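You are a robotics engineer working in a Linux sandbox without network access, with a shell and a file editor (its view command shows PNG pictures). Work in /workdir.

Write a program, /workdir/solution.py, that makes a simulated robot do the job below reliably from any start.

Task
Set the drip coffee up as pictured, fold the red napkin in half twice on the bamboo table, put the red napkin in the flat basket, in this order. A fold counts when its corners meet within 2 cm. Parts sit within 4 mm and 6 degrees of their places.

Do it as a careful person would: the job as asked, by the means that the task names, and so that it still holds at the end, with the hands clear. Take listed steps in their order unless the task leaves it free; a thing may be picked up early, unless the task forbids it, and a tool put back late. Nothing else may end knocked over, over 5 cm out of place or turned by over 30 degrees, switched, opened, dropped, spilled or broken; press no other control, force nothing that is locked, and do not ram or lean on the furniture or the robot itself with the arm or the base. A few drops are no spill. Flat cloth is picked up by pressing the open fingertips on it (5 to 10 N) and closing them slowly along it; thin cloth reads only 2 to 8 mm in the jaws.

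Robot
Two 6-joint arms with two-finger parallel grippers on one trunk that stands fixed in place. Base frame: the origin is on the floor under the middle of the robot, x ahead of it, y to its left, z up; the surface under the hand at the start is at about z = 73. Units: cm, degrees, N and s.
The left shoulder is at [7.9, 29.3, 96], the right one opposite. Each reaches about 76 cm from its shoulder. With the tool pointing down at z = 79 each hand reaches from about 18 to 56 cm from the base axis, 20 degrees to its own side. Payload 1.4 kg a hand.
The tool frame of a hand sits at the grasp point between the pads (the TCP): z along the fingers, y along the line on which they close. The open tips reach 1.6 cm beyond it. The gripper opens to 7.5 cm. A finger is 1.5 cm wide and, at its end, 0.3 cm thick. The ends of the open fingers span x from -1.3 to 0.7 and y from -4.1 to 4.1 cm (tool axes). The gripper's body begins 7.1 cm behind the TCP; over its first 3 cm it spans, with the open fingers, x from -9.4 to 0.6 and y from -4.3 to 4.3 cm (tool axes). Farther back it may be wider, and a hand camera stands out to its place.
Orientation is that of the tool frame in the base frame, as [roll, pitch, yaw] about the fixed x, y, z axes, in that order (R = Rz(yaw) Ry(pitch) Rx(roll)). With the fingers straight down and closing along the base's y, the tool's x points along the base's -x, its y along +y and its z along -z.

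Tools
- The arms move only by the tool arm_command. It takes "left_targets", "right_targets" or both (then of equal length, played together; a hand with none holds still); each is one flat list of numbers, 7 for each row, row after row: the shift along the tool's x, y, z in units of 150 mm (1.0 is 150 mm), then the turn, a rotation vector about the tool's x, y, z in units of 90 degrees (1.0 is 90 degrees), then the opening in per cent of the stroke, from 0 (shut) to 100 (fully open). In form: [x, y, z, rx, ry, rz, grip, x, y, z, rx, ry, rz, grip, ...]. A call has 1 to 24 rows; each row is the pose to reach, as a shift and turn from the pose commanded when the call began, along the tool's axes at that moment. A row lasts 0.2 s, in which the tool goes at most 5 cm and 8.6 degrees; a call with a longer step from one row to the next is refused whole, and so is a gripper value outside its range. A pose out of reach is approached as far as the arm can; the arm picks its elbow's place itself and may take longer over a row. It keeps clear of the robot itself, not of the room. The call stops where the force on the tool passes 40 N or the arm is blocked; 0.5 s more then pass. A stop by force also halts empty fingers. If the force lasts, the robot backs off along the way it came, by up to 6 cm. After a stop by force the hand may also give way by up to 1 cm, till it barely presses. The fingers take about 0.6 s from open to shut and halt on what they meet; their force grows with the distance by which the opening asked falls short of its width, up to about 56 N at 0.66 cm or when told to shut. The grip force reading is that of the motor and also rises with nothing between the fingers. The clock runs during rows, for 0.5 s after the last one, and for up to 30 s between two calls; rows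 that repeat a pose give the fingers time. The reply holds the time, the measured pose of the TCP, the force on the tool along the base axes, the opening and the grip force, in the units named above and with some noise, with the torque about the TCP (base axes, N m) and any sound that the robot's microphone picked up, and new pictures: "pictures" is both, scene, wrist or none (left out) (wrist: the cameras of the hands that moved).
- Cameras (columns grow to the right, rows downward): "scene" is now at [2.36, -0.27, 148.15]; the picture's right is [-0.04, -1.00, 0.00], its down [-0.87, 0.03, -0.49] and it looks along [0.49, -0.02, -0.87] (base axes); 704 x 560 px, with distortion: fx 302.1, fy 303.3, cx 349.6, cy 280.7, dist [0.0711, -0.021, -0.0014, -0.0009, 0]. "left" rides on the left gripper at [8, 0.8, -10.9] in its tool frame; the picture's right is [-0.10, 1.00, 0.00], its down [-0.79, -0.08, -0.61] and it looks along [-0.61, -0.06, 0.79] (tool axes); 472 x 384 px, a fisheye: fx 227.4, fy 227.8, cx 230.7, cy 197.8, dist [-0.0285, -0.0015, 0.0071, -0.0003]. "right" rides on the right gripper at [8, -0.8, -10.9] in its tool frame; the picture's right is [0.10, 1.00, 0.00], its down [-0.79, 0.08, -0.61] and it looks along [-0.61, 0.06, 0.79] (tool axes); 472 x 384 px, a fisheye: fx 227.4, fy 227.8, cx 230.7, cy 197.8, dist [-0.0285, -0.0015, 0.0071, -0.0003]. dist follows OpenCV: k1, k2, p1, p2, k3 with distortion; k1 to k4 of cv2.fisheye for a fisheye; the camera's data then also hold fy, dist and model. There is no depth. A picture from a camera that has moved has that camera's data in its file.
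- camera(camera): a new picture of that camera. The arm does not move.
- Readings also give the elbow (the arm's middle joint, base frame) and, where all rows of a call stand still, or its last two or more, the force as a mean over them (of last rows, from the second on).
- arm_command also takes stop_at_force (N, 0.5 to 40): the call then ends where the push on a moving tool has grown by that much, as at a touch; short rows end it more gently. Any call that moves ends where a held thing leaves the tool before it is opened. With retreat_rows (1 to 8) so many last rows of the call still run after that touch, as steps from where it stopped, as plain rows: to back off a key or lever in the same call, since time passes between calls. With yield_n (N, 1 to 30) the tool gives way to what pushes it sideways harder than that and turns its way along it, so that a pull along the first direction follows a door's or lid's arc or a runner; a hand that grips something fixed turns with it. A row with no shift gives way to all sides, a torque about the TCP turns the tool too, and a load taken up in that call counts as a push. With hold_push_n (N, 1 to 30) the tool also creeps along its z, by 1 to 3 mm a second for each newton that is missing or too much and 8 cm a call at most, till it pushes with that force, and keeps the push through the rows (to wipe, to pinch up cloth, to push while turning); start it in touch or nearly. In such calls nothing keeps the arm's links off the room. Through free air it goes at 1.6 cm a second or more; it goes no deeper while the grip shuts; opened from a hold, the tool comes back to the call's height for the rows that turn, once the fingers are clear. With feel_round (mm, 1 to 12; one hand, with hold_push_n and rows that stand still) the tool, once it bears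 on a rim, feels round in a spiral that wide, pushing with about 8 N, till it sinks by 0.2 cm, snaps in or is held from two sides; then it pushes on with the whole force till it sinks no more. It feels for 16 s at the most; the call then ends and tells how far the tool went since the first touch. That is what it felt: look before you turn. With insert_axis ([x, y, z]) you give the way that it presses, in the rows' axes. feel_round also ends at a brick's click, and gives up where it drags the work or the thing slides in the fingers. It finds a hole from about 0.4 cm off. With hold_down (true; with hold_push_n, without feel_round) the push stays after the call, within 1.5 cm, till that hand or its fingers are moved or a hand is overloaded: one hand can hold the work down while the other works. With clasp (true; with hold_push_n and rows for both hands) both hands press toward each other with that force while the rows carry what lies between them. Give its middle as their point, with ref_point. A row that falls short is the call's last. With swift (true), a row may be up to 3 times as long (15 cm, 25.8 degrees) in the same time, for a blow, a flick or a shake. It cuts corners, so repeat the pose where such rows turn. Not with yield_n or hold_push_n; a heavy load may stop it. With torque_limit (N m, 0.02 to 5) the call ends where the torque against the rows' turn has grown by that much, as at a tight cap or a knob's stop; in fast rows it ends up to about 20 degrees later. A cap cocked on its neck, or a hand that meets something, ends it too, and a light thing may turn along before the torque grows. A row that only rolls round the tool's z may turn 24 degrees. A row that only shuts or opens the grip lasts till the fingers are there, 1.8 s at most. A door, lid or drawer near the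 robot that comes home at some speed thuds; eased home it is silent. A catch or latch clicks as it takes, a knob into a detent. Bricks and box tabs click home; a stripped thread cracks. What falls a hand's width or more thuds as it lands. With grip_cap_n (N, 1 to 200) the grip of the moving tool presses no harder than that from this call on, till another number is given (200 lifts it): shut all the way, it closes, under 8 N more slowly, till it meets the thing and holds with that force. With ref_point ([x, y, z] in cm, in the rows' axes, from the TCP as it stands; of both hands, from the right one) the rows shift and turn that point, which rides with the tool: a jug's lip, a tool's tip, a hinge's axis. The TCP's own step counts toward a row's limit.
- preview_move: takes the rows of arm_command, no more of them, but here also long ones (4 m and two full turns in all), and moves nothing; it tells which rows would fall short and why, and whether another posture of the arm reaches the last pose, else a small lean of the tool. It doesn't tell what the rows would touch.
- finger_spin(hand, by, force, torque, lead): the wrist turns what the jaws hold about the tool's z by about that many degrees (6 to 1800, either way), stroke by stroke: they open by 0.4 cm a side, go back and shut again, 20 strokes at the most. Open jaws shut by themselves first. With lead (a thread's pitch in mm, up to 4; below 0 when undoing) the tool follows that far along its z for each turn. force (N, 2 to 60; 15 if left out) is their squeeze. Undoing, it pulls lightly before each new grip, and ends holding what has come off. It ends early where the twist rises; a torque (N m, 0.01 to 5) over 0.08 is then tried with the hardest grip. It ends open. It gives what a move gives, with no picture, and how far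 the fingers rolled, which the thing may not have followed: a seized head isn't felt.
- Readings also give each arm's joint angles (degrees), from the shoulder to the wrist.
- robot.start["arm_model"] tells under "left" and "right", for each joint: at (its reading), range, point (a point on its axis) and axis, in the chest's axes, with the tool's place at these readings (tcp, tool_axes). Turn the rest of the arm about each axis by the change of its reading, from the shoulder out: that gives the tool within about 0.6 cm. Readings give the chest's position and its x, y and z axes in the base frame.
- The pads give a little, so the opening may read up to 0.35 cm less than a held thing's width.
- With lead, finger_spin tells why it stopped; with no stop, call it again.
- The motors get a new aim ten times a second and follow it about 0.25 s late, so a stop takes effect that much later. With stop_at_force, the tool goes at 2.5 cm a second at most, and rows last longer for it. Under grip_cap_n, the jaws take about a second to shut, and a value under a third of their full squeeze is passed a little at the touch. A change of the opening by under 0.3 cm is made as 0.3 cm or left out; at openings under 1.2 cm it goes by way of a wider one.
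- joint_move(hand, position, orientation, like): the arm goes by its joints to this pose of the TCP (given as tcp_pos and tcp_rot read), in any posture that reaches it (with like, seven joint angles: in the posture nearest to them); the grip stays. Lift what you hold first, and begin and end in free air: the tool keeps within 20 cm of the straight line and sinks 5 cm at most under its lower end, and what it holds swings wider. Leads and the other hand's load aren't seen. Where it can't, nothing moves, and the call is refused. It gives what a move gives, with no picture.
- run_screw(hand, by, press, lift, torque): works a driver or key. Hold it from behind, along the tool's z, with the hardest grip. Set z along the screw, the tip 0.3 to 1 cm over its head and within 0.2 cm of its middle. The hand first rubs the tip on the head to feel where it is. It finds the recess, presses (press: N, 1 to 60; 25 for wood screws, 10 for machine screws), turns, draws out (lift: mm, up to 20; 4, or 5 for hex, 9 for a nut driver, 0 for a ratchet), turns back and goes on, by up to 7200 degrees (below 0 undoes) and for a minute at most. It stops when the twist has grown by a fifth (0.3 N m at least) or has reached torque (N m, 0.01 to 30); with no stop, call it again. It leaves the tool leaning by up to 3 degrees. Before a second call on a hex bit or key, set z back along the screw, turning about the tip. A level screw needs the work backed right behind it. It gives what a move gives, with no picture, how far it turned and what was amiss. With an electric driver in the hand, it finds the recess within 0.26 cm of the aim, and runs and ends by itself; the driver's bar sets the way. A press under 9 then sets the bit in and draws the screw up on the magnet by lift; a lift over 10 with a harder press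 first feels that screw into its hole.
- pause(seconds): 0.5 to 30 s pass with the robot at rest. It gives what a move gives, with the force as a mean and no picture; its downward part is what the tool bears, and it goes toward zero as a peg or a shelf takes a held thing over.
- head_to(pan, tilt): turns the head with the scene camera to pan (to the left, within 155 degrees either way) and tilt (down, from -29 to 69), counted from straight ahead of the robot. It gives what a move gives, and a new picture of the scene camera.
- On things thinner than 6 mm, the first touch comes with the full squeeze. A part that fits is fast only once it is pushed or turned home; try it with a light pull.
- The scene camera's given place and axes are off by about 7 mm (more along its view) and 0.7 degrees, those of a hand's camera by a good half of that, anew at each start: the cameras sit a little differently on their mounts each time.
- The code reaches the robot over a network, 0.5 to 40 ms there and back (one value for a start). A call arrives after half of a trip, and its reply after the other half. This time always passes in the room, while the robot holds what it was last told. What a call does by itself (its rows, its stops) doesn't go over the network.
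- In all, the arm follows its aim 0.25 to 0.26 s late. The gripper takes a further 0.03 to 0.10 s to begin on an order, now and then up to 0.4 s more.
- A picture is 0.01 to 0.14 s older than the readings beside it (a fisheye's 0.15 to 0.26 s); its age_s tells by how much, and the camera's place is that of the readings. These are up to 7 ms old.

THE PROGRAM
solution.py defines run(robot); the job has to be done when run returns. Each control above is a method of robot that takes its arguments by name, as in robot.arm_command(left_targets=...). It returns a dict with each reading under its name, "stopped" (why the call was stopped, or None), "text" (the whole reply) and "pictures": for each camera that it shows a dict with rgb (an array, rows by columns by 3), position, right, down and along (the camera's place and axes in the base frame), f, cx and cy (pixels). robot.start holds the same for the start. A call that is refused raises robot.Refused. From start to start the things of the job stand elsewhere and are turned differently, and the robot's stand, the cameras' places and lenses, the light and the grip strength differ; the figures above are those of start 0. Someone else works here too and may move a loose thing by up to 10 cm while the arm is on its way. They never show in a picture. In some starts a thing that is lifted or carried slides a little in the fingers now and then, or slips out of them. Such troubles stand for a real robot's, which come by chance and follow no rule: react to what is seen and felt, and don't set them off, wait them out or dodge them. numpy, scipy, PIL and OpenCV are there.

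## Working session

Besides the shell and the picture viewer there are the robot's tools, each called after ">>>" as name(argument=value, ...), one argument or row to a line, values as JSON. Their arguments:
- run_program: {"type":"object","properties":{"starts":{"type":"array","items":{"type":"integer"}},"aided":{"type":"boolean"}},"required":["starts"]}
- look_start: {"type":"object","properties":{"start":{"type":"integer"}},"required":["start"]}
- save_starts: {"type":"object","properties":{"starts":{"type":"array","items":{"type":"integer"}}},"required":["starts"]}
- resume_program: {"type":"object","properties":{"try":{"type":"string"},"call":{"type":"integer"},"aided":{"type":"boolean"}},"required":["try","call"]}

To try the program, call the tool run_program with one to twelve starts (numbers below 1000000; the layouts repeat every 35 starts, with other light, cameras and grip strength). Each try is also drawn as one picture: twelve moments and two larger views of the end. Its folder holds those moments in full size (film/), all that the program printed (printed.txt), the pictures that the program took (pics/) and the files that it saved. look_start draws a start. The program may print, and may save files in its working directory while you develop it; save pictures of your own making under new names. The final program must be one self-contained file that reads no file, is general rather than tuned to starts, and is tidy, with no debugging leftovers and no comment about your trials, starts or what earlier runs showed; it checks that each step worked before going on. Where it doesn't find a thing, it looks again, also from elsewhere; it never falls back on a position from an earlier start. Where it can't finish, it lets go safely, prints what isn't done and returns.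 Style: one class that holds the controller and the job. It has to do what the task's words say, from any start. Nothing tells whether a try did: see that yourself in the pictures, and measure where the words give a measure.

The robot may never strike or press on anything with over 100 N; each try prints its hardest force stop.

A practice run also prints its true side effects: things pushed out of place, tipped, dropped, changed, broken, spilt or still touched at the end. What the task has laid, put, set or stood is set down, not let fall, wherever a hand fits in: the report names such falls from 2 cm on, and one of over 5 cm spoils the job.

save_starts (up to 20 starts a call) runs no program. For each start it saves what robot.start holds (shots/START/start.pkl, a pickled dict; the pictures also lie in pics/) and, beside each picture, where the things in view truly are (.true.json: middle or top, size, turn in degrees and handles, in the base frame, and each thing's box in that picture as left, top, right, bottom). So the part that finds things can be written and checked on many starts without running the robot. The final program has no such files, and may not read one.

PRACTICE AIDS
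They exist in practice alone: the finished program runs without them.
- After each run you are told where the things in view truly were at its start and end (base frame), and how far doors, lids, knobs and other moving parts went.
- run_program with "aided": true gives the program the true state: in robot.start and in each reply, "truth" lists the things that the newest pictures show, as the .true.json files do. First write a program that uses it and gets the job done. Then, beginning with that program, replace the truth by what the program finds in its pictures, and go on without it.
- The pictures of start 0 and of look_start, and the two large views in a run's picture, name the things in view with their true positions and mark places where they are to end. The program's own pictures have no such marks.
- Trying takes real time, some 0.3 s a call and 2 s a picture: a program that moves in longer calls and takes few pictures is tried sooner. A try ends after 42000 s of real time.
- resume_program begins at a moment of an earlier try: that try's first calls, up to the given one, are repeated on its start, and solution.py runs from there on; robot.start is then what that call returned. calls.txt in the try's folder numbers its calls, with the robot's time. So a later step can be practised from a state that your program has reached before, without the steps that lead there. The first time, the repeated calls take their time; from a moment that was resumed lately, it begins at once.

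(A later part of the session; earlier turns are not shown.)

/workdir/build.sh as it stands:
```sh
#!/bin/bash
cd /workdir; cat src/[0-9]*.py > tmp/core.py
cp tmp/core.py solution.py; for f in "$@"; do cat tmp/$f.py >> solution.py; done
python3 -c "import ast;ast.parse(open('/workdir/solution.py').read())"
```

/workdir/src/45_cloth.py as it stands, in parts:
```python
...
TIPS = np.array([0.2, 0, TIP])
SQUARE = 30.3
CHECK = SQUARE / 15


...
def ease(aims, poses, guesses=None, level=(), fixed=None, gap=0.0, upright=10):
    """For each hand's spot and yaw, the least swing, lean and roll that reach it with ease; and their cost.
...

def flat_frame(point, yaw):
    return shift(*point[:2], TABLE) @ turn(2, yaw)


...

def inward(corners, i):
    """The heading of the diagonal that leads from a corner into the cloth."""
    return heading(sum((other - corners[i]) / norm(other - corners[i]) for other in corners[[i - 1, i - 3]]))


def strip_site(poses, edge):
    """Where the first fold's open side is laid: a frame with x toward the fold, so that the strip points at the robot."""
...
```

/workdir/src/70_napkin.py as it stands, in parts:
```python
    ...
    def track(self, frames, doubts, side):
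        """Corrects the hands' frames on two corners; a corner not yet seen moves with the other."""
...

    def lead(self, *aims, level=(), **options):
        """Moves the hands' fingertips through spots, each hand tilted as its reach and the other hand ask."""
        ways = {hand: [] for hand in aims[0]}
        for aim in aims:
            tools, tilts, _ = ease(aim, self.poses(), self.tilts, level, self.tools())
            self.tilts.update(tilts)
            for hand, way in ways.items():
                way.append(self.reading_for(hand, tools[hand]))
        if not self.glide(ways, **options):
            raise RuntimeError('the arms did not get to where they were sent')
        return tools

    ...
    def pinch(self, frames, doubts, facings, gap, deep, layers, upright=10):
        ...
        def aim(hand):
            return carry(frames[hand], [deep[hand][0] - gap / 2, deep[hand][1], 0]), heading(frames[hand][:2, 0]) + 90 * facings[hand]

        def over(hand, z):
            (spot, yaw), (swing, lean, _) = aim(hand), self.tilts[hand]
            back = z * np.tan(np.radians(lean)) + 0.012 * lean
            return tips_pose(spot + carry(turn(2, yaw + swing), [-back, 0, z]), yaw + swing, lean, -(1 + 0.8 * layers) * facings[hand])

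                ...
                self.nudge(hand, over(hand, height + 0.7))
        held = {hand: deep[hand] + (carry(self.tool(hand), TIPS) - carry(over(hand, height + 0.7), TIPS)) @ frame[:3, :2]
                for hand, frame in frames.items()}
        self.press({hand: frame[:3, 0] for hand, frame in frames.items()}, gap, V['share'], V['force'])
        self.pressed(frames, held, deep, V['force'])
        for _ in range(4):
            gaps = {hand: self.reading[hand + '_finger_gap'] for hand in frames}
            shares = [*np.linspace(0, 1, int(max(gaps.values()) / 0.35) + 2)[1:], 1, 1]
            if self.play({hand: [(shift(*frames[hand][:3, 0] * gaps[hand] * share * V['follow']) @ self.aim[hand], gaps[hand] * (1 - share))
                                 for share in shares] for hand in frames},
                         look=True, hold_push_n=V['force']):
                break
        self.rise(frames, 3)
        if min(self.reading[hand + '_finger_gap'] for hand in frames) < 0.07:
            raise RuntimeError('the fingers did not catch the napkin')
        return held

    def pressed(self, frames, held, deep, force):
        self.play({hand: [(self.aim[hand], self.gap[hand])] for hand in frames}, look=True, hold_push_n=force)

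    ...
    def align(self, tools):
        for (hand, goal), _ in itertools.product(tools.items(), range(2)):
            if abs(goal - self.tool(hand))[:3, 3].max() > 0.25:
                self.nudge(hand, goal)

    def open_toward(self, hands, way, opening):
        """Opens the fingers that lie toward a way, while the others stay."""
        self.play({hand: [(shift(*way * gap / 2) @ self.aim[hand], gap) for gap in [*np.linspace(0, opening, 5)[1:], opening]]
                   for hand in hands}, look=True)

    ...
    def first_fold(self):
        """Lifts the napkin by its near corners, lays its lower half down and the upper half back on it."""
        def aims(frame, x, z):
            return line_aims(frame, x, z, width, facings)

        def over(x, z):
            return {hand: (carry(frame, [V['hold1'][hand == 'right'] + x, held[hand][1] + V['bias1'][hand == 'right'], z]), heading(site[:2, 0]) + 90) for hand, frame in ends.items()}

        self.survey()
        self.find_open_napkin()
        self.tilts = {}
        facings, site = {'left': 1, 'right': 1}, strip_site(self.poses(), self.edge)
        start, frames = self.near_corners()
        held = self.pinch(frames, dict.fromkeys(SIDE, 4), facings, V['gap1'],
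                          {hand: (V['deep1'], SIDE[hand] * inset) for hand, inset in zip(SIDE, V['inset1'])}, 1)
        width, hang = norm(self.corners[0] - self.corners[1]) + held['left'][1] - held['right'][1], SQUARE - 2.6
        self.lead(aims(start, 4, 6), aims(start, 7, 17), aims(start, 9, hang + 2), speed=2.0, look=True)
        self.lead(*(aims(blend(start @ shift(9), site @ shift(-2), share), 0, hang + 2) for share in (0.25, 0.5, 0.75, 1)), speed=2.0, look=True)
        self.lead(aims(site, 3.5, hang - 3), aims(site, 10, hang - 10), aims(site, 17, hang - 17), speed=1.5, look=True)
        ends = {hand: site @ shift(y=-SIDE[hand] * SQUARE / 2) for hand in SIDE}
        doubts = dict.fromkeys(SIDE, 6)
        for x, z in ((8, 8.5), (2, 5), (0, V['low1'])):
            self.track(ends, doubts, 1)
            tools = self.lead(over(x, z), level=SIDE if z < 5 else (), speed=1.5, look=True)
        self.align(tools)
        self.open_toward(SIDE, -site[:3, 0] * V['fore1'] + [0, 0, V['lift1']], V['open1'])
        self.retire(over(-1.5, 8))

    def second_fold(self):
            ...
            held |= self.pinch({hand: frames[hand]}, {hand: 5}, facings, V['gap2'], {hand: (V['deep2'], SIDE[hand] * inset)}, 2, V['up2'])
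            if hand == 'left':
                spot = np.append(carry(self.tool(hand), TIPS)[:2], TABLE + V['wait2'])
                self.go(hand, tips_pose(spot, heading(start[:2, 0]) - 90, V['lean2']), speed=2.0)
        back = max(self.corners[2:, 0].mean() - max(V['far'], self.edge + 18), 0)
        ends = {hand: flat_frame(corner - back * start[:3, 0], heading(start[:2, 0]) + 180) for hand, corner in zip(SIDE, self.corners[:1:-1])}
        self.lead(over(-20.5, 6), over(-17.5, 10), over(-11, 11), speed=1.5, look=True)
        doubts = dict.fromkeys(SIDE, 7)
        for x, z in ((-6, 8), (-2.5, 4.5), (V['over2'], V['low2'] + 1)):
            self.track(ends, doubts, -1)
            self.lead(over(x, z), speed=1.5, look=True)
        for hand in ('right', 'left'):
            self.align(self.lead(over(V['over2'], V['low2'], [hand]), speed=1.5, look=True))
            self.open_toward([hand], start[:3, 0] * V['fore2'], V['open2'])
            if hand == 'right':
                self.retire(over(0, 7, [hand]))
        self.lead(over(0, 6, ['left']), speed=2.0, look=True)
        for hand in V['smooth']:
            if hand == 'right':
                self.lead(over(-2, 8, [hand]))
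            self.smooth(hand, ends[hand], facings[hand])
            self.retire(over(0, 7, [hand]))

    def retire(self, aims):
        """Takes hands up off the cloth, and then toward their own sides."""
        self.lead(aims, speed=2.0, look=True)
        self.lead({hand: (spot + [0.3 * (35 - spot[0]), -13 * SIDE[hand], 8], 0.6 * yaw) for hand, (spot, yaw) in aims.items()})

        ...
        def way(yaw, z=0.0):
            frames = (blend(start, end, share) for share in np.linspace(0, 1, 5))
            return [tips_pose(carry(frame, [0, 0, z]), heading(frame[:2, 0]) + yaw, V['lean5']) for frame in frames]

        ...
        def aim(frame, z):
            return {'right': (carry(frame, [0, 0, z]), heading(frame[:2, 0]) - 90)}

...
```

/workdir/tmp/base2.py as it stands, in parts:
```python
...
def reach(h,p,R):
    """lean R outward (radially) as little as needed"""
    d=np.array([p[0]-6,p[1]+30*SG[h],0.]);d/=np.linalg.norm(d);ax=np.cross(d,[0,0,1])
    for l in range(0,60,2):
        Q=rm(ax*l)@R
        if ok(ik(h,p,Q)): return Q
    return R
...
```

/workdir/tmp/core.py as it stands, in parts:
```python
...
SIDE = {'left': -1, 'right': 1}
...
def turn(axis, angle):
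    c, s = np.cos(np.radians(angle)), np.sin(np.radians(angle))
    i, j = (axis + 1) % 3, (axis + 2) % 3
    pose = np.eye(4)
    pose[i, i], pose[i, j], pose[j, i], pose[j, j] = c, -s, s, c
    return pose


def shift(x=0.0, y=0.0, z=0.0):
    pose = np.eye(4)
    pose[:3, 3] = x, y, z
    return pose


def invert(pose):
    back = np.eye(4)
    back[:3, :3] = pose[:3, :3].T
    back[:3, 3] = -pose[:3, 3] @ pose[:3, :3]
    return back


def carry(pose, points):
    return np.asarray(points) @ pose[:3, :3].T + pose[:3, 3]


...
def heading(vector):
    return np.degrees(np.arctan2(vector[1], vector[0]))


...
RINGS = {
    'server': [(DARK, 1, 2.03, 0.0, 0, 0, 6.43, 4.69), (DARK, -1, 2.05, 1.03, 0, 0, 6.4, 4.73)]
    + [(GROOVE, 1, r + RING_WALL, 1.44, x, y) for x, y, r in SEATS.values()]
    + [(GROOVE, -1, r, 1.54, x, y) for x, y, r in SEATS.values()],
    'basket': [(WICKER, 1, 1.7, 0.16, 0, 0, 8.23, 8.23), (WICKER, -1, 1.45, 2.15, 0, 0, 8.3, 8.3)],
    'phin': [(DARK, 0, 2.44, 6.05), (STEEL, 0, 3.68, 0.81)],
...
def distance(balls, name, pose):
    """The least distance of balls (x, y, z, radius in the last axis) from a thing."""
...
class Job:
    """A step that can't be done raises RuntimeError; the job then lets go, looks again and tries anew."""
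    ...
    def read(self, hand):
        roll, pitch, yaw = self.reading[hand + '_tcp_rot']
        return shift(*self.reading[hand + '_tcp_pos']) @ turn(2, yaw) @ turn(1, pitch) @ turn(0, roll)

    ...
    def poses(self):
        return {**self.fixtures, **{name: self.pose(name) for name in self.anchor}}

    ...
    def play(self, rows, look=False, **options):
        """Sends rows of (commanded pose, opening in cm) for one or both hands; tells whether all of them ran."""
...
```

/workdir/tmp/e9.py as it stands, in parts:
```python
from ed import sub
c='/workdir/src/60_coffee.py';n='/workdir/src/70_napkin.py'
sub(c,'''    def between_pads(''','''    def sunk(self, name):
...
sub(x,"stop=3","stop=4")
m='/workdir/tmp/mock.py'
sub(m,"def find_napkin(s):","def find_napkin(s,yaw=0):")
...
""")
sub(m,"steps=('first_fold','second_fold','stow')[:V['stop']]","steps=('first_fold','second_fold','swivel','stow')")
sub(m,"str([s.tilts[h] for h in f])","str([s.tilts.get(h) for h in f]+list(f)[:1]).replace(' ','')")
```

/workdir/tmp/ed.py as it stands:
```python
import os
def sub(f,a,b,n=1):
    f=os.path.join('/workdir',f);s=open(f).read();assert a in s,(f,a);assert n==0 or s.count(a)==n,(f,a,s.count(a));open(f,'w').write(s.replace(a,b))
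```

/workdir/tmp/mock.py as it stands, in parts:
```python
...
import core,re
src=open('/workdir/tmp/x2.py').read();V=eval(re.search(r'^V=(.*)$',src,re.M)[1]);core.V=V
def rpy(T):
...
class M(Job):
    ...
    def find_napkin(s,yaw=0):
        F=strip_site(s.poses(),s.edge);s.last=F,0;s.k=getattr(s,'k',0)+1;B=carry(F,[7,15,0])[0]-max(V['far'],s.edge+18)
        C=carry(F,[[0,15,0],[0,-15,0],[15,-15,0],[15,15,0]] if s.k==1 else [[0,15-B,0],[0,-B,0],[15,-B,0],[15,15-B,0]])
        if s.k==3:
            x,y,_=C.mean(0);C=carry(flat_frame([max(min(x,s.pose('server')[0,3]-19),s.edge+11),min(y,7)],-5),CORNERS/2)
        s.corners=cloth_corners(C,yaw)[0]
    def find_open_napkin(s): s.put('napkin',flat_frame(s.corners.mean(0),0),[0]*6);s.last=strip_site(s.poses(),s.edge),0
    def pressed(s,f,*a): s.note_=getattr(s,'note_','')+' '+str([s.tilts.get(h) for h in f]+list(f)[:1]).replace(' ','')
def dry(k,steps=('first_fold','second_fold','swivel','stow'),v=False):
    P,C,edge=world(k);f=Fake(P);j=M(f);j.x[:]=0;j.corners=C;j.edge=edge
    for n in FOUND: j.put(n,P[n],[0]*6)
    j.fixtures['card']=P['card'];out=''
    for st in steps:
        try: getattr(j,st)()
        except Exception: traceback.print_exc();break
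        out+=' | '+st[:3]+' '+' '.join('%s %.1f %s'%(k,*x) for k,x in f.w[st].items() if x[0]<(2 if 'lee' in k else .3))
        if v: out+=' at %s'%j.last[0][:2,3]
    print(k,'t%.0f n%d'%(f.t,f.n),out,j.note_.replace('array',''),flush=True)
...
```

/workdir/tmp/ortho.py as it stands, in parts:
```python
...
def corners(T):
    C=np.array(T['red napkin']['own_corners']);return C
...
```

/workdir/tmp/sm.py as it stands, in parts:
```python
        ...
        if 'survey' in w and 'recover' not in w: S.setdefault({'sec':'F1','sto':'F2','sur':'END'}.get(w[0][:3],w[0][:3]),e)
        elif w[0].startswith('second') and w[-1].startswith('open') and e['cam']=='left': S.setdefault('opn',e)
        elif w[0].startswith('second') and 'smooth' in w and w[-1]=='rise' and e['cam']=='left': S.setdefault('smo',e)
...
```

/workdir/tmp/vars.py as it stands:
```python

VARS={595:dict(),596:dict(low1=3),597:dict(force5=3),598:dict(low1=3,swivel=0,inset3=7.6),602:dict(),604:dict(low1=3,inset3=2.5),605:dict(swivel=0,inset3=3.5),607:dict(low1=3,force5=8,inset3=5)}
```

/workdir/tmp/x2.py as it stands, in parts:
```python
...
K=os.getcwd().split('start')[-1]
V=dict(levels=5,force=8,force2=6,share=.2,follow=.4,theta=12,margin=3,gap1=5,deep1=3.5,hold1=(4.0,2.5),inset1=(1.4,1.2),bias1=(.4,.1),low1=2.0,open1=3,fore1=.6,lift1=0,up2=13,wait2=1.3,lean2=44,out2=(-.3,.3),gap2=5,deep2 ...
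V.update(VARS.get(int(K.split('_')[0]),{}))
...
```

```bash
cd /workdir && cp src/70_napkin.py tmp/70_v9.py && cat > tmp/e10.py <<'EOF'
from ed import sub
n='src/70_napkin.py'
sub(n,'''            if self.play({hand: [(shift(*frames[hand][:3, 0] * gaps[hand] * share * V['follow']) @ self.aim[hand], gaps[hand] * (1 - share))
                                 for share in shares] for hand in frames},
                         look=True, hold_push_n=V['force']):
                break
''','''            if self.play({hand: [gathering(self.aim[hand], frames[hand][:3, 0], gaps[hand], share, V['thick'] * (layers - 1)) for share in shares]
                          for hand in frames}, look=True, hold_push_n=V['force']):
                break
''')
sub('src/45_cloth.py','''def flat_frame(''','''def gathering(pose, way, opening, share, step):
    """The pose and gap at a share of closing on cloth that lies toward way.

    The inner finger nearly stays, and the hand rolls so that the outer one keeps a step lower, on the table.
    """
    gap = opening * (1 - share)
    pivot = shift(*carry(pose, TIPS) + way * gap / 2) @ turn(2, heading(way))
    roll = np.degrees(step / max(opening + 0.3, 1.5) - step / max(gap + 0.3, 1.5))
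    return shift(*way * opening * share * V['follow']) @ pivot @ turn(1, roll) @ invert(pivot) @ pose, gap


def flat_frame(''')
s=open('/workdir/src/45_cloth.py').read()
s=s[:s.index('def inward(')]+'''def strip_site(poses, edge, limit):
    """Where the first fold's open side is laid, no farther left than limit: a frame with x toward the fold.

    The strip points at the robot, keeps off the other things, and lets the hands finish both folds within easy reach.
    """
    area = np.array([[x, y, 0, 2.5] for x in np.linspace(0, 19, 5) for y in np.linspace(-15, 15, 7)])
    sites = []
    for slant, y in itertools.product(range(10, 31, 4), range(-10, 36)):
        site = flat_frame([0, y], slant - 90)
        site = shift(max(edge + V['margin'], 26) - carry(site, area[:, :3])[:, 0].min()) @ site
        balls = np.column_stack([carry(site, area[:, :3]), area[:, 3]])
        room = min(distance(balls, name, pose) for name, pose in poses.items() if name in RINGS)
        reaches = [norm(carry(site, spot)[:2] - [6, -30 * SIDE[hand]])
                   for hand, spot in (('left', [4.5, 14, 0]), ('right', [13.5, -2, 0]), ('right', [3.5, -14, 0]))]
        sites.append((np.sum(np.maximum(np.subtract(reaches, [55, 52, 50]), 0) ** 2) / 10 + slant / 10 + abs(y - 10) / 50
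                      + 10 * max(-room, 0) + 5 * max(balls[:, 1].max() - limit, 0), len(sites), site))
    return min(sites)[2]
'''
open('/workdir/src/45_cloth.py','w').write(s.replace("CHECK = SQUARE / 15\n",""))
sub(n,"strip_site(self.poses(), self.edge)","strip_site(self.poses(), self.edge, self.corners[:, 1].max())")
s=open('/workdir/'+n).read()
a=s.index("        for x, z in ((-6, 8), (-2.5, 4.5)");b=s.index("        for hand in V['smooth']:")
s=s[:a]+'''        for x, z in ((V['over2'] - 6, V['low2'] + 5), (V['over2'] - 2, V['low2'] + 2), (V['over2'], V['low2'])):
            self.track(ends, doubts, -1)
            tools = self.lead(over(x, z), level=['left'], speed=1.5, look=True)
        for hands in V['order2']:
            self.align(self.lead(over(V['over2'], V['low2'], hands), level=['left'], speed=1.5, look=True))
            self.open_toward(hands, start[:3, 0] * V['fore2'], V['open2'])
            if 'right' in hands:
                self.retire(over(0, V['low2'] + 4, ['right']))
        self.lead(over(0, V['low2'] + 4, ['left']), speed=2.0, look=True)
'''+s[b:]
open('/workdir/'+n,'w').write(s)
x='tmp/x2.py'
sub(x,"hold1=(4.0,2.5)","hold1=(5.2,3.7)");sub(x,"low1=2.0","low1=3,thick=.15,order2=[['left','right']]");sub(x,"theta=12,margin=3","margin=3.7")
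sub(x,"over2=-.4,low2=1.4,open2=3,fore2=.3","over2=-.7,low2=3.5,open2=4,fore2=.6");sub(x,"swivel=1","swivel=0")
m='tmp/mock.py'
sub(m,"F=strip_site(s.poses(),s.edge);s.last=F,0;","F=s.last[0];")
sub(m,"s.last=strip_site(s.poses(),s.edge),0","s.last=strip_site(s.poses(),s.edge,s.corners[:,1].max()),0")
sub(m,"steps=('first_fold','second_fold','swivel','stow')","steps=('first_fold','second_fold','stow')")
sub(m,"if s.k==3:","if 0:")
sub(m,"if v: out+=' at %s'%j.last[0][:2,3]","if v and st[0]=='f': out+=' at %s th%.0f'%(j.last[0][:2,3],heading(j.last[0][:2,1]))")
sub(m,"    def pressed(s,f,*a): s.note_=getattr(s,'note_','')+' '+str([s.tilts.get(h) for h in f]+list(f)[:1]).replace(' ','')","    def pressed(s,f,*a): pass\n    def open_toward(s,hands,*a): s.note_=getattr(s,'note_','')+' '+str([s.tilts[h] for h in hands]).replace(' ','').replace('.','');Job.open_toward(s,hands,*a)")
EOF
cd tmp && python3 e10.py && cd .. && ./build.sh dbg vars x2 && cd tmp && python3 mock.py 0 1 2 4 6 7 9 13 16 18 22 28 29 33
```

```text
0 t163 n78  | fir rlee 1.4 open_toward>open_toward at [43. 23.] th14 | sec  | sto   [([-18,28,0]),([-3,10,0])] [([0,10,0]),([-3,43,-6])] [([0,10,0])]
1 t162 n79  | fir  at [48. 16.] th10 | sec  | sto   [([-18,31,0]),([0,25,0])] [([0,10,0]),([0,40,0])] [([0,10,0])]
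2 t162 n78  | fir  at [48. 23.] th18 | sec  | sto   [([-18,28,0]),([12,19,0])] [([0,10,0]),([0,40,0])] [([0,10,0])]
4 t161 n78  | fir  at [48. 21.] th18 | sec  | sto   [([-18,25,-0]),([3,22,0])] [([0,10,0]),([0,40,0])] [([0,10,0])]
6 t161 n79  | fir  at [43. 13.] th10 | sec  | sto   [([-18,25,0]),([0,10,0])] [([0,10,0]),([0,40,0])] [([0,10,0])]
7 t161 n79  | fir llee 0.6 pinch>press rlee -1.7 pinch>press at [41. 10.] th10 | sec rclr 0.3 retire>lead | sto   [([-12,19,0]),([21,10,0])] [([0,10,0]),([-12,46,-9])] [([0,10,0])]
9 t164 n79  | fir  at [51.  9.] th30 | sec rclr 0.1 retire>lead | sto   [([-33,34,0]),([0,10,0])] [([0,10,0]),([-21,49,0])] [([0,22,0])]
13 t164 n78  | fir  at [48. 25.] th10 | sec  | sto   [([-18,37,0]),([24,25,0])] [([0,10,0]),([0,40,0])] [([0,10,0])]
16 t163 n79  | fir  at [51.  9.] th30 | sec rlee -0.5 open_toward>open_toward | sto rlee 1.9 open_toward>open_toward  [([-15,40,0]),([3,19,0])] [([0,10,0]),([-18,46,0])] [([-6,22,0])]
18 t163 n79  | fir rlee 1.3 pinch>rise at [52. 17.] th26 | sec rlee -6.1 smooth>stroke | sto   [([-30,31,0]),([0,16,0])] [([0,10,0]),([-18,46,0])] [([0,10,0])]
22 t163 n78  | fir rlee -0.2 pinch>rise at [52. 20.] th26 | sec rlee -6.1 open_toward>open_toward | sto   [([-18,31,0]),([3,25,0])] [([0,10,0]),([-27,46,6])] [([0,10,0])]
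28 t164 n79  | fir  at [47. 25.] th22 | sec rlee -6.1 open_toward>open_toward | sto   [([-9,25,0]),([9,22,0])] [([0,10,0]),([-3,46,0])] [([0,25,0])]
29 t163 n80  | fir llee -0.9 pinch>press rlee -0.3 pinch>press at [41. 12.] th10 | sec rclr 0.2 retire>lead | sto   [([-12,19,0]),([24,10,0])] [([-3,10,0]),([-15,43,3])] [([0,10,0])]
33 t160 n79  | fir  at [43. 13.] th10 | sec  | sto   [([-12,25,0]),([15,13,0])] [([0,10,0]),([0,40,0])] [([0,10,0])]
```

```bash
cd /workdir && cat > tmp/e11.py <<'EOF'
from ed import sub
n='src/70_napkin.py'
sub('src/45_cloth.py',"('right', [13.5, -2, 0])","('right', [28, 0, 0])");sub('src/45_cloth.py',"[55, 52, 50]","[56, 48, 50]")
sub(n,"def lead(self, *aims, level=(), **options):","def lead(self, *aims, level=(), upright=10, **options):")
sub(n,"ease(aim, self.poses(), self.tilts, level, self.tools())","ease(aim, self.poses(), self.tilts, level, self.tools(), 0, upright)")
sub(n,"level=['left'], speed","level=['left'], upright=V['up3'], speed",2)
sub(n,"            tools = self.lead(over(x, z), level=['left']","            self.lead(over(x, z), level=['left']")
sub('tmp/x2.py',"up2=13","up2=13,up3=22")
EOF
cd tmp && python3 e11.py && cd .. && ./build.sh dbg vars x2 && cd tmp && python3 mock.py 0 1 2 6 9 16 17 18 22 24 25 27 28 30 31 5
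```

```text
0 t164 n79  | fir rlee -6.1 open_toward>open_toward at [43. 24.] th10 | sec  | sto   [([-21,34,0]),([15,13,0])] [([0,22,0]),([0,31,0])] [([0,10,0])]
1 t161 n79  | fir  at [48. 15.] th10 | sec  | sto   [([-18,31,0]),([3,25,0])] [([0,28,0]),([0,25,0])] [([0,10,0])]
2 t164 n79  | fir  at [48. 24.] th10 | sec  | sto   [([-12,34,0]),([24,28,0])] [([0,22,0]),([0,31,0])] [([0,10,0])]
6 t161 n79  | fir  at [43. 10.] th10 | sec  | sto   [([-18,25,0]),([3,10,0])] [([0,28,0]),([0,25,0])] [([0,10,0])]
9 t162 n79  | fir  at [53. 13.] th10 | sec  | sto   [([-33,40,0]),([21,31,0])] [([0,28,0]),([0,25,0])] [([0,22,0])]
16 t162 n79  | fir  at [53. 13.] th10 | sec  | sto rlee 1.7 open_toward>open_toward  [([-27,40,0]),([18,34,0])] [([0,28,0]),([0,25,0])] [([-6,22,0])]
17 t162 n79  | fir  at [53. 13.] th10 | sec  | sto   [([-33,40,0]),([21,31,0])] [([0,28,0]),([0,25,0])] [([0,13,0])]
18 t163 n79  | fir rlee 1.3 pinch>rise at [53. 19.] th10 | sec rlee -0.9 open_toward>open_toward | sto   [([-24,37,0]),([33,34,0])] [([0,22,0]),([0,31,0])] [([0,10,0])]
22 t164 n79  | fir rlee -0.2 pinch>rise at [53. 21.] th10 | sec rlee 0.2 open_toward>open_toward | sto   [([-30,40,0]),([18,34,0])] [([0,22,0]),([0,37,0])] [([0,10,0])]
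24 t162 n79  | fir  at [53. 13.] th10 | sec  | sto   [([-21,40,0]),([15,37,0])] [([0,28,0]),([0,25,0])] [([-6,25,0])]
25 t162 n79  | fir  at [53. 19.] th10 | sec rlee -0.9 open_toward>open_toward | sto   [([-30,40,-0]),([15,34,0])] [([0,22,0]),([0,31,0])] [([0,10,0])]
27 t162 n79  | fir  at [53. 13.] th10 | sec  | sto   [([-33,40,0]),([21,31,0])] [([0,28,0]),([0,25,0])] [([-3,19,0])]
28 t165 n79  | fir  at [48. 27.] th10 | sec  | sto   [([-15,34,0]),([36,28,0])] [([0,22,0]),([0,34,0])] [([0,25,0])]
30 t162 n78  | fir  at [53. 14.] th10 | sec  | sto   [([-21,40,0]),([15,37,0])] [([0,28,0]),([0,25,0])] [([0,13,0])]
31 t161 n78  | fir  at [53. 13.] th10 | sec  | sto   [([-33,40,0]),([21,31,0])] [([0,28,0]),([0,25,0])] [([0,13,0])]
5 t161 n79  | fir  at [53. 13.] th10 | sec  | sto   [([-33,40,0]),([21,31,0])] [([0,28,0]),([0,25,0])] [([0,16,0])]
```

```bash
cd /workdir && cat > tmp/vars.py <<'EOF'

SEQ=[['right'],['left']]
VARS={631:dict(),636:dict(low2=5,over2=-1.2),642:dict(order2=SEQ),616:dict(low2=2.5,fore2=1,over2=-.4),621:dict(low2=5,over2=-1.2,order2=SEQ),628:dict(thick=.25,fore2=1),639:dict(),612:dict(low2=5,over2=-1.2,thick=.25)}
for v in VARS.values(): v.update(coffee=0,stop=2)
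EOF
cd tmp && python3 - <<'EOF'
from ed import sub
sub('src/70_napkin.py',"        for hands in V['order2']:\n            self.align(self.lead(over(V['over2'], V['low2'], hands), level=['left'], upright=V['up3'], speed=1.5, look=True))","        for hands in V['order2']:\n            self.align(self.lead(over(V['over2'], V['low2'], hands), level=['left'], upright=V['up3'], speed=1.5, look=len(hands) == 1))")
sub('tmp/sm.py',"w[-1].startswith('open') and e['cam']=='left'","w[-1]=='smooth' and e['cam']=='left'")
EOF
cd .. && ./build.sh dbg vars x2
```

```text
(no output)
```

>>> run_program(
  starts=[612,616,621,628,631,636,639,642],
  aided=true,
)

```text
start 612: the program ran to its end; ended at 212 s after 97 calls; force stops 0; side effects: none; picture: runs/034_start612/film.png
truly, at the start (base frame, cm): coffee server middle [66.1, -21.6, 73.9], turned -89.0 degrees; small tumbler middle [53.3, -10.6, 76.9], turned -97.0 degrees; phin cup middle [44.3, -19.0, 76.0], turned -88.0 degrees; phin press middle [45.0, -9.6, 75.0], turned -95.0 degrees; phin lid middle [53.7, -19.7, 74.5], turned -90.0 degrees; milk pot middle [41.7, -27.5, 75.3], turned -43.0 degrees; small tea cup middle [49.3, -27.1, 75.1], turned -98.0 degrees; red napkin middle [55.1, 10.9, 73.0], its own corners [[39.6, 26.8, 73.1], [39.3, -3.5, 73.1], [69.7, -4.3, 73.1], [69.9, 25.9, 73.1]], 100% lying open; bamboo table top [70.0, 26.5, 73.0], turned -90.0 degrees; guest basket top [51.1, -42.9, 73.4], turned -86.0 degrees; flat basket middle [51.1, -42.9, 74.2], turned -86.0 degrees
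truly, at the end (base frame, cm): coffee server middle [66.1, -21.6, 73.9], turned -89.0 degrees; small tumbler middle [54.0, -10.1, 76.9], turned -77.0 degrees; phin cup middle [44.3, -19.0, 76.0], turned -88.0 degrees; phin press middle [45.0, -9.6, 75.0], turned -95.0 degrees; phin lid middle [53.7, -19.7, 74.5], turned -90.0 degrees; milk pot middle [41.7, -27.5, 75.3], turned -43.0 degrees; small tea cup middle [49.3, -27.1, 75.1], turned -98.0 degrees; red napkin middle [46.8, 6.2, 73.4], its own corners [[52.2, 15.1, 73.2], [51.9, 14.3, 73.3], [50.8, 15.0, 74.5], [51.6, 15.3, 73.1]], 28% lying open; bamboo table top [70.0, 26.5, 73.0], turned -90.0 degrees; guest basket top [51.1, -42.9, 73.4], turned -86.0 degrees; flat basket middle [51.1, -42.9, 74.2], turned -86.0 degrees

start 616: the program ran to its end; ended at 215 s after 97 calls; force stops 0; side effects: none; picture: runs/034_start616/film.png
truly, at the start (base frame, cm): coffee server middle [59.7, -15.0, 73.9], turned -89.0 degrees; small tumbler middle [47.1, -10.2, 76.9], turned -113.0 degrees; phin cup middle [37.8, -18.5, 76.0], turned -93.0 degrees; phin press middle [36.2, -9.0, 75.0], turned 55.0 degrees; phin lid middle [47.8, -19.0, 74.5], turned -90.0 degrees; milk pot middle [37.2, -26.2, 75.3], turned -87.0 degrees; small tea cup middle [44.1, -26.6, 75.1], turned 98.0 degrees; red napkin middle [47.5, 12.2, 73.0], its own corners [[31.3, 27.3, 73.1], [32.4, -2.9, 73.1], [62.8, -2.3, 73.1], [61.6, 27.9, 73.1]], 100% lying open; bamboo table top [65.0, 26.5, 73.0], turned -90.0 degrees; guest basket top [47.9, -42.0, 73.4], turned -85.0 degrees; flat basket middle [47.9, -42.0, 74.2], turned -85.0 degrees
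truly, at the end (base frame, cm): coffee server middle [59.7, -15.0, 73.9], turned -89.0 degrees; small tumbler middle [47.1, -10.2, 76.9], turned -113.0 degrees; phin cup middle [37.8, -18.5, 76.0], turned -93.0 degrees; phin press middle [36.2, -9.0, 75.0], turned 55.0 degrees; phin lid middle [47.8, -19.0, 74.5], turned -90.0 degrees; milk pot middle [37.2, -26.2, 75.3], turned -87.0 degrees; small tea cup middle [44.1, -26.6, 75.1], turned 98.0 degrees; red napkin middle [43.4, 11.4, 73.5], its own corners [[47.0, 20.1, 73.1], [49.6, 19.2, 75.1], [49.1, 18.4, 73.2], [46.4, 20.1, 73.1]], 28% lying open; bamboo table top [65.0, 26.5, 73.0], turned -90.0 degrees; guest basket top [47.9, -42.0, 73.4], turned -85.0 degrees; flat basket middle [47.9, -42.0, 74.2], turned -85.0 degrees; teal t-shirt middle [56.6, 55.5, 73.2], its own corners (two of the hem, then the upper outer ends) [[34.7, 37.3, 73.2], [32.3, 70.5, 73.2], [66.3, 81.5, 73.3], [69.8, 31.2, 73.3]], the middle of its top edge [76.8, 57.0, 73.2], 100% lying open

start 621: the program ran to its end; ended at 215 s after 96 calls; force stops 0; side effects: none; picture: runs/034_start621/film.png
truly, at the start (base frame, cm): coffee server middle [55.0, -18.4, 73.9], turned -89.0 degrees; small tumbler middle [39.3, -9.7, 76.9], turned -95.0 degrees; phin cup middle [33.0, -18.7, 76.0], turned -90.0 degrees; phin press middle [30.8, -8.3, 75.0], turned -68.0 degrees; phin lid middle [42.7, -18.6, 74.5], turned -80.0 degrees; milk pot middle [28.8, -34.7, 75.3], turned 38.0 degrees; small tea cup middle [34.2, -26.8, 75.1], turned -85.0 degrees; red napkin middle [41.1, 11.3, 73.0], its own corners [[25.7, 27.3, 73.1], [25.2, -2.9, 73.1], [55.5, -4.1, 73.1], [56.1, 26.2, 73.1]], 100% lying open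; bamboo table top [60.0, 26.5, 73.0], turned -90.0 degrees; guest basket top [44.1, -43.2, 73.4], turned -88.0 degrees; flat basket middle [44.1, -43.2, 74.2], turned -88.0 degrees
truly, at the end (base frame, cm): coffee server middle [55.0, -18.4, 73.9], turned -89.0 degrees; small tumbler middle [39.3, -9.7, 76.9], turned -95.0 degrees; phin cup middle [33.0, -18.7, 76.0], turned -90.0 degrees; phin press middle [30.8, -8.3, 75.0], turned -68.0 degrees; phin lid middle [42.7, -18.6, 74.5], turned -80.0 degrees; milk pot middle [28.8, -34.7, 75.3], turned 38.0 degrees; small tea cup middle [34.2, -26.8, 75.1], turned -85.0 degrees; red napkin middle [41.0, 10.9, 73.4], its own corners [[48.0, 18.5, 73.1], [47.2, 18.3, 73.2], [46.9, 18.6, 73.3], [46.8, 19.4, 73.1]], 28% lying open; bamboo table top [60.0, 26.5, 73.0], turned -90.0 degrees; guest basket top [44.1, -43.2, 73.4], turned -88.0 degrees; flat basket middle [44.1, -43.2, 74.2], turned -88.0 degrees; teal t-shirt middle [51.6, 55.5, 73.2], its own corners (two of the hem, then the upper outer ends) [[29.7, 37.3, 73.2], [27.3, 70.5, 73.2], [61.3, 81.5, 73.3], [64.8, 31.2, 73.3]], the middle of its top edge [71.8, 57.0, 73.2], 100% lying open

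start 628: the program ran to its end; ended at 208 s after 94 calls; force stops 0; side effects: none; picture: runs/034_start628/film.png
truly, at the start (base frame, cm): coffee server middle [60.7, -21.8, 73.9], turned -89.0 degrees; small tumbler middle [39.8, -8.9, 76.9], turned -177.0 degrees; phin cup middle [33.0, -22.6, 76.0], turned -89.0 degrees; phin press middle [30.8, -9.4, 75.0], turned -63.0 degrees; phin lid middle [47.6, -17.5, 74.5], turned -94.0 degrees; milk pot middle [26.6, -32.8, 75.3], turned 9.0 degrees; small tea cup middle [42.1, -28.4, 75.1], turned -89.0 degrees; red napkin middle [48.6, 12.1, 73.0], its own corners [[33.4, 28.2, 73.1], [32.6, -2.0, 73.1], [62.9, -3.4, 73.1], [63.7, 26.8, 73.1]], 100% lying open; bamboo table top [60.0, 26.5, 73.0], turned -90.0 degrees; guest basket top [41.3, -43.1, 73.4], turned -85.0 degrees; flat basket middle [41.3, -43.1, 74.2], turned -85.0 degrees
truly, at the end (base frame, cm): coffee server middle [60.7, -21.8, 73.9], turned -89.0 degrees; small tumbler middle [39.8, -8.9, 76.9], turned -177.0 degrees; phin cup middle [33.0, -22.6, 76.0], turned -89.0 degrees; phin press middle [30.8, -9.4, 75.0], turned -63.0 degrees; phin lid middle [47.6, -17.5, 74.5], turned -94.0 degrees; milk pot middle [26.6, -32.8, 75.3], turned 9.0 degrees; small tea cup middle [42.1, -28.4, 75.1], turned -89.0 degrees; red napkin middle [42.2, 10.1, 73.4], its own corners [[46.7, 18.3, 73.1], [47.8, 18.9, 73.1], [46.5, 19.1, 73.9], [47.0, 17.5, 73.1]], 29% lying open; bamboo table top [60.0, 26.5, 73.0], turned -90.0 degrees; guest basket top [41.3, -43.1, 73.4], turned -85.0 degrees; flat basket middle [41.3, -43.1, 74.2], turned -85.0 degrees; teal t-shirt middle [51.6, 55.5, 73.2], its own corners (two of the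 hem, then the upper outer ends) [[29.7, 37.3, 73.2], [27.3, 70.5, 73.2], [61.3, 81.5, 73.3], [64.8, 31.2, 73.3]], the middle of its top edge [71.8, 57.0, 73.2], 100% lying open

start 631: the program ran to its end; ended at 211 s after 98 calls; force stops 0; side effects: none; picture: runs/034_start631/film.png
truly, at the start (base frame, cm): coffee server middle [61.7, -20.1, 73.9], turned -80.0 degrees; small tumbler middle [44.4, -10.0, 76.9], turned -99.0 degrees; phin cup middle [39.4, -19.6, 76.0], turned -87.0 degrees; phin press middle [34.0, -7.3, 75.0], turned -93.0 degrees; phin lid middle [48.2, -19.2, 74.5], turned -87.0 degrees; milk pot middle [39.4, -28.5, 75.3], turned -84.0 degrees; small tea cup middle [48.8, -27.9, 75.1], turned -84.0 degrees; red napkin middle [52.0, 11.3, 73.0], its own corners [[34.8, 25.3, 73.1], [38.0, -4.8, 73.1], [68.2, -2.1, 73.1], [65.0, 27.9, 73.1]], 100% lying open; bamboo table top [65.0, 26.5, 73.0], turned -90.0 degrees; guest basket top [48.1, -43.2, 73.4], turned -91.0 degrees; flat basket middle [48.1, -43.2, 74.2], turned -91.0 degrees
truly, at the end (base frame, cm): coffee server middle [61.7, -20.1, 73.9], turned -80.0 degrees; small tumbler middle [44.4, -10.0, 76.9], turned -99.0 degrees; phin cup middle [39.4, -19.6, 76.0], turned -87.0 degrees; phin press middle [34.0, -7.3, 75.0], turned -93.0 degrees; phin lid middle [48.2, -19.2, 74.5], turned -87.0 degrees; milk pot middle [39.4, -28.5, 75.3], turned -84.0 degrees; small tea cup middle [48.8, -27.9, 75.1], turned -84.0 degrees; red napkin middle [42.5, 8.3, 73.5], its own corners [[46.6, 17.4, 73.2], [47.6, 16.2, 73.2], [47.5, 16.4, 74.3], [46.8, 17.0, 73.1]], 28% lying open; bamboo table top [65.0, 26.5, 73.0], turned -90.0 degrees; guest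 basket top [48.1, -43.2, 73.4], turned -91.0 degrees; flat basket middle [48.1, -43.2, 74.2], turned -91.0 degrees

start 636: the program ran to its end; ended at 218 s after 98 calls; force stops 0; side effects: none; picture: runs/034_start636/film.png
truly, at the start (base frame, cm): coffee server middle [56.1, -22.8, 73.9], turned -94.0 degrees; small tumbler middle [38.5, -13.8, 76.9], turned -152.0 degrees; phin cup middle [31.0, -23.6, 76.0], turned -172.0 degrees; phin press middle [29.7, -13.2, 75.0], turned -174.0 degrees; phin lid middle [42.5, -23.5, 74.5], turned -86.0 degrees; milk pot middle [33.9, -31.6, 75.3], turned -95.0 degrees; small tea cup middle [42.5, -32.3, 75.1], turned -91.0 degrees; red napkin middle [45.2, 7.6, 73.0], its own corners [[29.3, 23.1, 73.1], [29.8, -7.2, 73.1], [60.2, -7.3, 73.1], [59.6, 23.0, 73.1]], 100% lying open; bamboo table top [60.0, 21.5, 73.0], turned -90.0 degrees; guest basket top [42.6, -47.4, 73.4], turned -85.0 degrees; flat basket middle [42.6, -47.4, 74.2], turned -85.0 degrees
truly, at the end (base frame, cm): coffee server middle [56.1, -22.8, 73.9], turned -94.0 degrees; small tumbler middle [38.5, -13.8, 76.9], turned -152.0 degrees; phin cup middle [31.0, -23.6, 76.0], turned -172.0 degrees; phin press middle [29.7, -13.2, 75.0], turned -174.0 degrees; phin lid middle [42.5, -23.5, 74.5], turned -86.0 degrees; milk pot middle [33.9, -31.6, 75.3], turned -95.0 degrees; small tea cup middle [42.5, -32.3, 75.1], turned -91.0 degrees; red napkin middle [40.8, 2.4, 73.5], its own corners [[49.4, 9.2, 73.1], [42.1, -1.9, 73.2], [48.8, 7.9, 74.0], [47.8, 9.9, 73.1]], 27% lying open; bamboo table top [60.0, 21.5, 73.0], turned -90.0 degrees; guest basket top [42.6, -47.4, 73.4], turned -85.0 degrees; flat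 basket middle [42.6, -47.4, 74.2], turned -85.0 degrees; teal t-shirt middle [51.6, 50.5, 73.2], its own corners (two of the hem, then the upper outer ends) [[29.7, 32.3, 73.2], [27.3, 65.5, 73.2], [61.3, 76.5, 73.3], [64.8, 26.2, 73.3]], the middle of its top edge [71.8, 52.0, 73.2], 100% lying open

start 639: the program ran to its end; ended at 215 s after 97 calls; force stops 0; side effects: none; picture: runs/034_start639/film.png
truly, at the start (base frame, cm): coffee server middle [64.5, -24.0, 73.9], turned -90.0 degrees; small tumbler middle [50.0, -13.8, 76.9], turned -97.0 degrees; phin cup middle [43.4, -23.8, 76.0], turned -170.0 degrees; phin press middle [40.1, -12.7, 75.0], turned -91.0 degrees; phin lid middle [52.5, -22.0, 74.5], turned -80.0 degrees; milk pot middle [40.1, -34.0, 75.3], turned -90.0 degrees; small tea cup middle [51.0, -32.2, 75.1], turned -83.0 degrees; red napkin middle [53.2, 6.3, 73.0], its own corners [[39.0, 23.4, 73.1], [36.3, -6.7, 73.1], [66.5, -10.1, 73.1], [69.2, 20.0, 73.1]], 100% lying open; bamboo table top [70.0, 21.5, 73.0], turned -90.0 degrees; guest basket top [54.0, -48.4, 73.4], turned -94.0 degrees; flat basket middle [54.0, -48.4, 74.2], turned -94.0 degrees
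truly, at the end (base frame, cm): coffee server middle [64.5, -24.0, 73.9], turned -90.0 degrees; small tumbler middle [50.0, -13.8, 76.9], turned -97.0 degrees; phin cup middle [43.4, -23.8, 76.0], turned -170.0 degrees; phin press middle [40.1, -12.7, 75.0], turned -91.0 degrees; phin lid middle [52.5, -22.0, 74.5], turned -80.0 degrees; milk pot middle [40.1, -34.0, 75.3], turned -90.0 degrees; small tea cup middle [51.0, -32.2, 75.1], turned -83.0 degrees; red napkin middle [45.8, 7.4, 73.4], its own corners [[48.5, 16.9, 73.1], [51.5, 15.8, 74.4], [49.4, 16.4, 74.4], [50.1, 16.3, 73.1]], 28% lying open; bamboo table top [70.0, 21.5, 73.0], turned -90.0 degrees; guest basket top [54.0, -48.4, 73.4], turned -94.0 degrees; flat basket middle [54.0, -48.4, 74.2], turned -94.0 degrees

start 642: the program ran to its end; ended at 213 s after 97 calls; force stops 0; side effects: none; picture: runs/034_start642/film.png
truly, at the start (base frame, cm): coffee server middle [61.4, -17.6, 73.9], turned -85.0 degrees; small tumbler middle [43.5, -9.9, 76.9], turned 165.0 degrees; phin cup middle [38.9, -18.8, 76.0], turned 0.0 degrees; phin press middle [32.5, -11.2, 75.0], turned -7.0 degrees; phin lid middle [47.8, -19.0, 74.5], turned -90.0 degrees; milk pot middle [34.2, -27.9, 75.3], turned 20.0 degrees; small tea cup middle [43.3, -27.2, 75.1], turned -78.0 degrees; red napkin middle [48.7, 11.4, 73.0], its own corners [[33.3, 27.4, 73.1], [32.8, -2.9, 73.1], [63.2, -3.9, 73.1], [63.6, 26.3, 73.1]], 100% lying open; bamboo table top [65.0, 26.5, 73.0], turned -90.0 degrees; guest basket top [46.0, -42.3, 73.4], turned -90.0 degrees; flat basket middle [46.0, -42.3, 74.2], turned -90.0 degrees
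truly, at the end (base frame, cm): coffee server middle [61.4, -17.6, 73.9], turned -85.0 degrees; small tumbler middle [43.5, -9.9, 76.9], turned 165.0 degrees; phin cup middle [38.9, -18.8, 76.0], turned 0.0 degrees; phin press middle [32.5, -11.2, 75.0], turned -7.0 degrees; phin lid middle [47.8, -19.0, 74.5], turned -90.0 degrees; milk pot middle [34.2, -27.9, 75.3], turned 20.0 degrees; small tea cup middle [43.3, -27.2, 75.1], turned -78.0 degrees; red napkin middle [42.9, 10.1, 73.4], its own corners [[45.7, 19.8, 73.1], [48.5, 18.8, 73.4], [46.3, 19.1, 74.7], [46.4, 18.9, 73.1]], 28% lying open; bamboo table top [65.0, 26.5, 73.0], turned -90.0 degrees; guest basket top [46.0, -42.3, 73.4], turned -90.0 degrees; flat basket middle [46.0, -42.3, 74.2], turned -90.0 degrees
```

```bash
cd /workdir/tmp && python3 sm.py 034; grep -h '>>' ../runs/034_*/out.txt; for d in ../runs/034_start*; do echo -n "${d:17} "; grep -E "second_fold>pinch>rise" $d/out.txt | sed -E 's/.*rise (.) .*gap ([0-9.]+) .*/\1 \2/' | tr '\n' ' '; done
```

```text
612 {'low2': 5, 'over2': -1.2, 'thick': 0.25, 'coffee': 0, 'stop': 2} 
   F1 #30 a 10 0-3  0.4,-1.4, 0.9 | 1-2  1.3,-2.4, 0.1 
   opn#55 a 10 0-3  0.7,-1.0, 0.3 | 1-2  1.9,-0.9,-1.3 | 2-3 -1.8,-0.8, 2.2 MAX 3.2 xy 2.5
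   smo#58 a 13 0-3  0.7,-0.9, 0.1 | 1-2  0.7,-0.9,-1.1 | 2-3 -0.5,-0.6, 1.3 MAX 1.8 xy 1.5
   END#65 a 15 0-3  0.5,-0.4, 0.1 | 1-2  0.9,-1.0,-1.2 | 2-3 -0.9,-0.1, 1.4 MAX 1.9 xy 1.4
616 {'low2': 2.5, 'fore2': 1, 'over2': -0.4, 'coffee': 0, 'stop': 2} 
   F1 #30 a  7 0-3  0.7,-1.6, 0.3 | 1-2  1.8,-1.3, 0.1 
   opn#53 a 18 0-3  0.4,-0.2, 0.2 | 1-2  6.3,-2.4,-1.2 | 2-3 -4.9,-1.2, 3.3 MAX 6.8 xy 6.7
   smo#56 a 20 0-3  0.6,-0.3, 0.0 | 1-2  2.4, 0.2, 0.2 | 2-3  0.2,-2.5, 1.9 MAX 4.1 xy 3.5
   END#63 a 24 0-3  0.5,-0.2, 0.0 | 1-2  0.8, 0.5, 1.9 | 2-3  1.8,-2.7, 0.1 MAX 3.9 xy 3.3
621 {'low2': 5, 'over2': -1.2, 'order2': [['right'], ['left']], 'coffee': 0, 'stop': 2} 
   F1 #30 a  5 0-3  1.0,-1.6, 0.4 | 1-2  1.7,-0.9, 1.6 
   opn#57 a  6 0-3  1.0,-1.2, 0.0 | 1-2  0.7,-0.3,-0.1 | 2-3 -0.4,-1.0, 0.3 MAX 1.6 xy 1.6
   smo#60 a  9 0-3  1.0,-1.2, 0.0 | 1-2  0.4,-0.2,-0.1 | 2-3  0.0,-1.1, 0.2 MAX 1.6 xy 1.6
   END#67 a  7 0-3  1.1,-1.0, 0.0 | 1-2  0.3,-0.3,-0.1 | 2-3  0.0,-0.8, 0.2 MAX 1.5 xy 1.5
628 {'thick': 0.25, 'fore2': 1, 'coffee': 0, 'stop': 2} 
   F1 #30 a  8 0-3 -0.3, 0.3, 0.2 | 1-2  0.7,-0.9, 0.2 
   opn#55 a 12 0-3 -0.2, 0.6, 0.1 | 1-2  2.3,-1.0, 1.3 | 2-3 -3.8, 1.4, 1.4 MAX 4.3 xy 4.0
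   smo#58 a 15 0-3 -0.1, 0.8, 0.0 | 1-2  1.3,-0.2,-0.8 | 2-3 -0.2, 1.3, 0.8 MAX 1.5 xy 1.5
   END#65 a 14 0-3 -0.1, 0.8, 0.0 | 1-2  1.2,-0.5,-0.8 | 2-3 -0.1, 1.7, 0.8 MAX 1.9 xy 1.7
631 {'coffee': 0, 'stop': 2} 
   F1 #30 a 13 0-3  0.2,-1.0, 0.5 | 1-2  1.3,-1.4, 0.3 
   opn#55 a 19 0-3 -0.0, 0.2, 0.2 | 1-2  2.0,-0.3,-1.5 | 2-3 -1.7,-0.9, 2.7 MAX 3.3 xy 2.0
   smo#58 a 22 0-3 -0.2, 0.4, 0.0 | 1-2  0.1,-0.1,-1.1 | 2-3  0.3,-0.9, 1.2 MAX 1.8 xy 1.5
   END#65 a 20 0-3 -0.1, 0.4, 0.1 | 1-2  0.0,-0.2,-1.1 | 2-3  0.5,-0.8, 1.2 MAX 1.7 xy 1.6
636 {'low2': 5, 'over2': -1.2, 'coffee': 0, 'stop': 2} 
   F1 #30 a  6 0-3  1.9,-2.7, 0.6 | 1-2  3.1, 0.2, 0.0 
   opn#55 a -4 0-3  1.7,-1.2, 0.2 | 1-2 -5.9,-9.8,-1.0 | 2-3  0.8,-2.4, 1.1 MAX 13.2 xy 13.2
   smo#58 a -2 0-3  1.6,-0.8, 0.1 | 1-2 -6.0,-9.8,-0.7 | 2-3  0.8,-2.2, 0.8 MAX 13.1 xy 13.1
   END#65 a -2 0-3  1.6,-0.6, 0.0 | 1-2 -6.3,-10.1,-0.8 | 2-3  1.1,-2.0, 0.9 MAX 13.3 xy 13.3
639 {'coffee': 0, 'stop': 2} 
   F1 #30 a  9 0-3 -1.3, 0.1, 0.5 | 1-2  0.2,-2.3, 0.2 
   opn#55 a 18 0-3 -1.2, 1.1, 0.0 | 1-2  2.8,-1.3,-0.8 | 2-3 -1.9, 0.2, 2.2 MAX 3.4 xy 3.1
   smo#58 a 21 0-3 -1.2, 1.2, 0.0 | 1-2  2.0,-1.5,-0.2 | 2-3 -0.9, 0.5, 1.3 MAX 3.4 xy 3.3
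   END#65 a 24 0-3 -1.2, 1.2, 0.0 | 1-2  1.7,-1.4, 0.0 | 2-3 -0.6, 0.4, 1.3 MAX 3.4 xy 3.2
642 {'order2': [['right'], ['left']], 'coffee': 0, 'stop': 2} 
   F1 #30 a 12 0-3 -0.6, 0.1, 1.0 | 1-2  0.3,-0.8, 0.1 
   opn#57 a 22 0-3 -0.3, 0.8, 0.2 | 1-2  3.5,-1.0,-1.8 | 2-3 -1.9,-0.3, 2.5 MAX 4.0 xy 3.6
   smo#60 a 24 0-3 -0.3, 0.9, 0.0 | 1-2  1.9,-1.2,-1.2 | 2-3 -0.1,-0.0, 1.6 MAX 3.0 xy 3.0
   END#67 a 26 0-3 -0.2, 1.1, 0.0 | 1-2  1.8,-1.2,-1.3 | 2-3 -0.0, 0.2, 1.6 MAX 3.0 xy 3.0
612 l 0.17 r 0.9 616 l 0.2 r 0.2 621 l 0.17 r 0.28 628 l 0.39 r 0.86 631 l 0.22 r 0.89 636 l 0.14 r 0.24 639 l 0.2 r 0.74 642 l 0.23 r 0.3 
```

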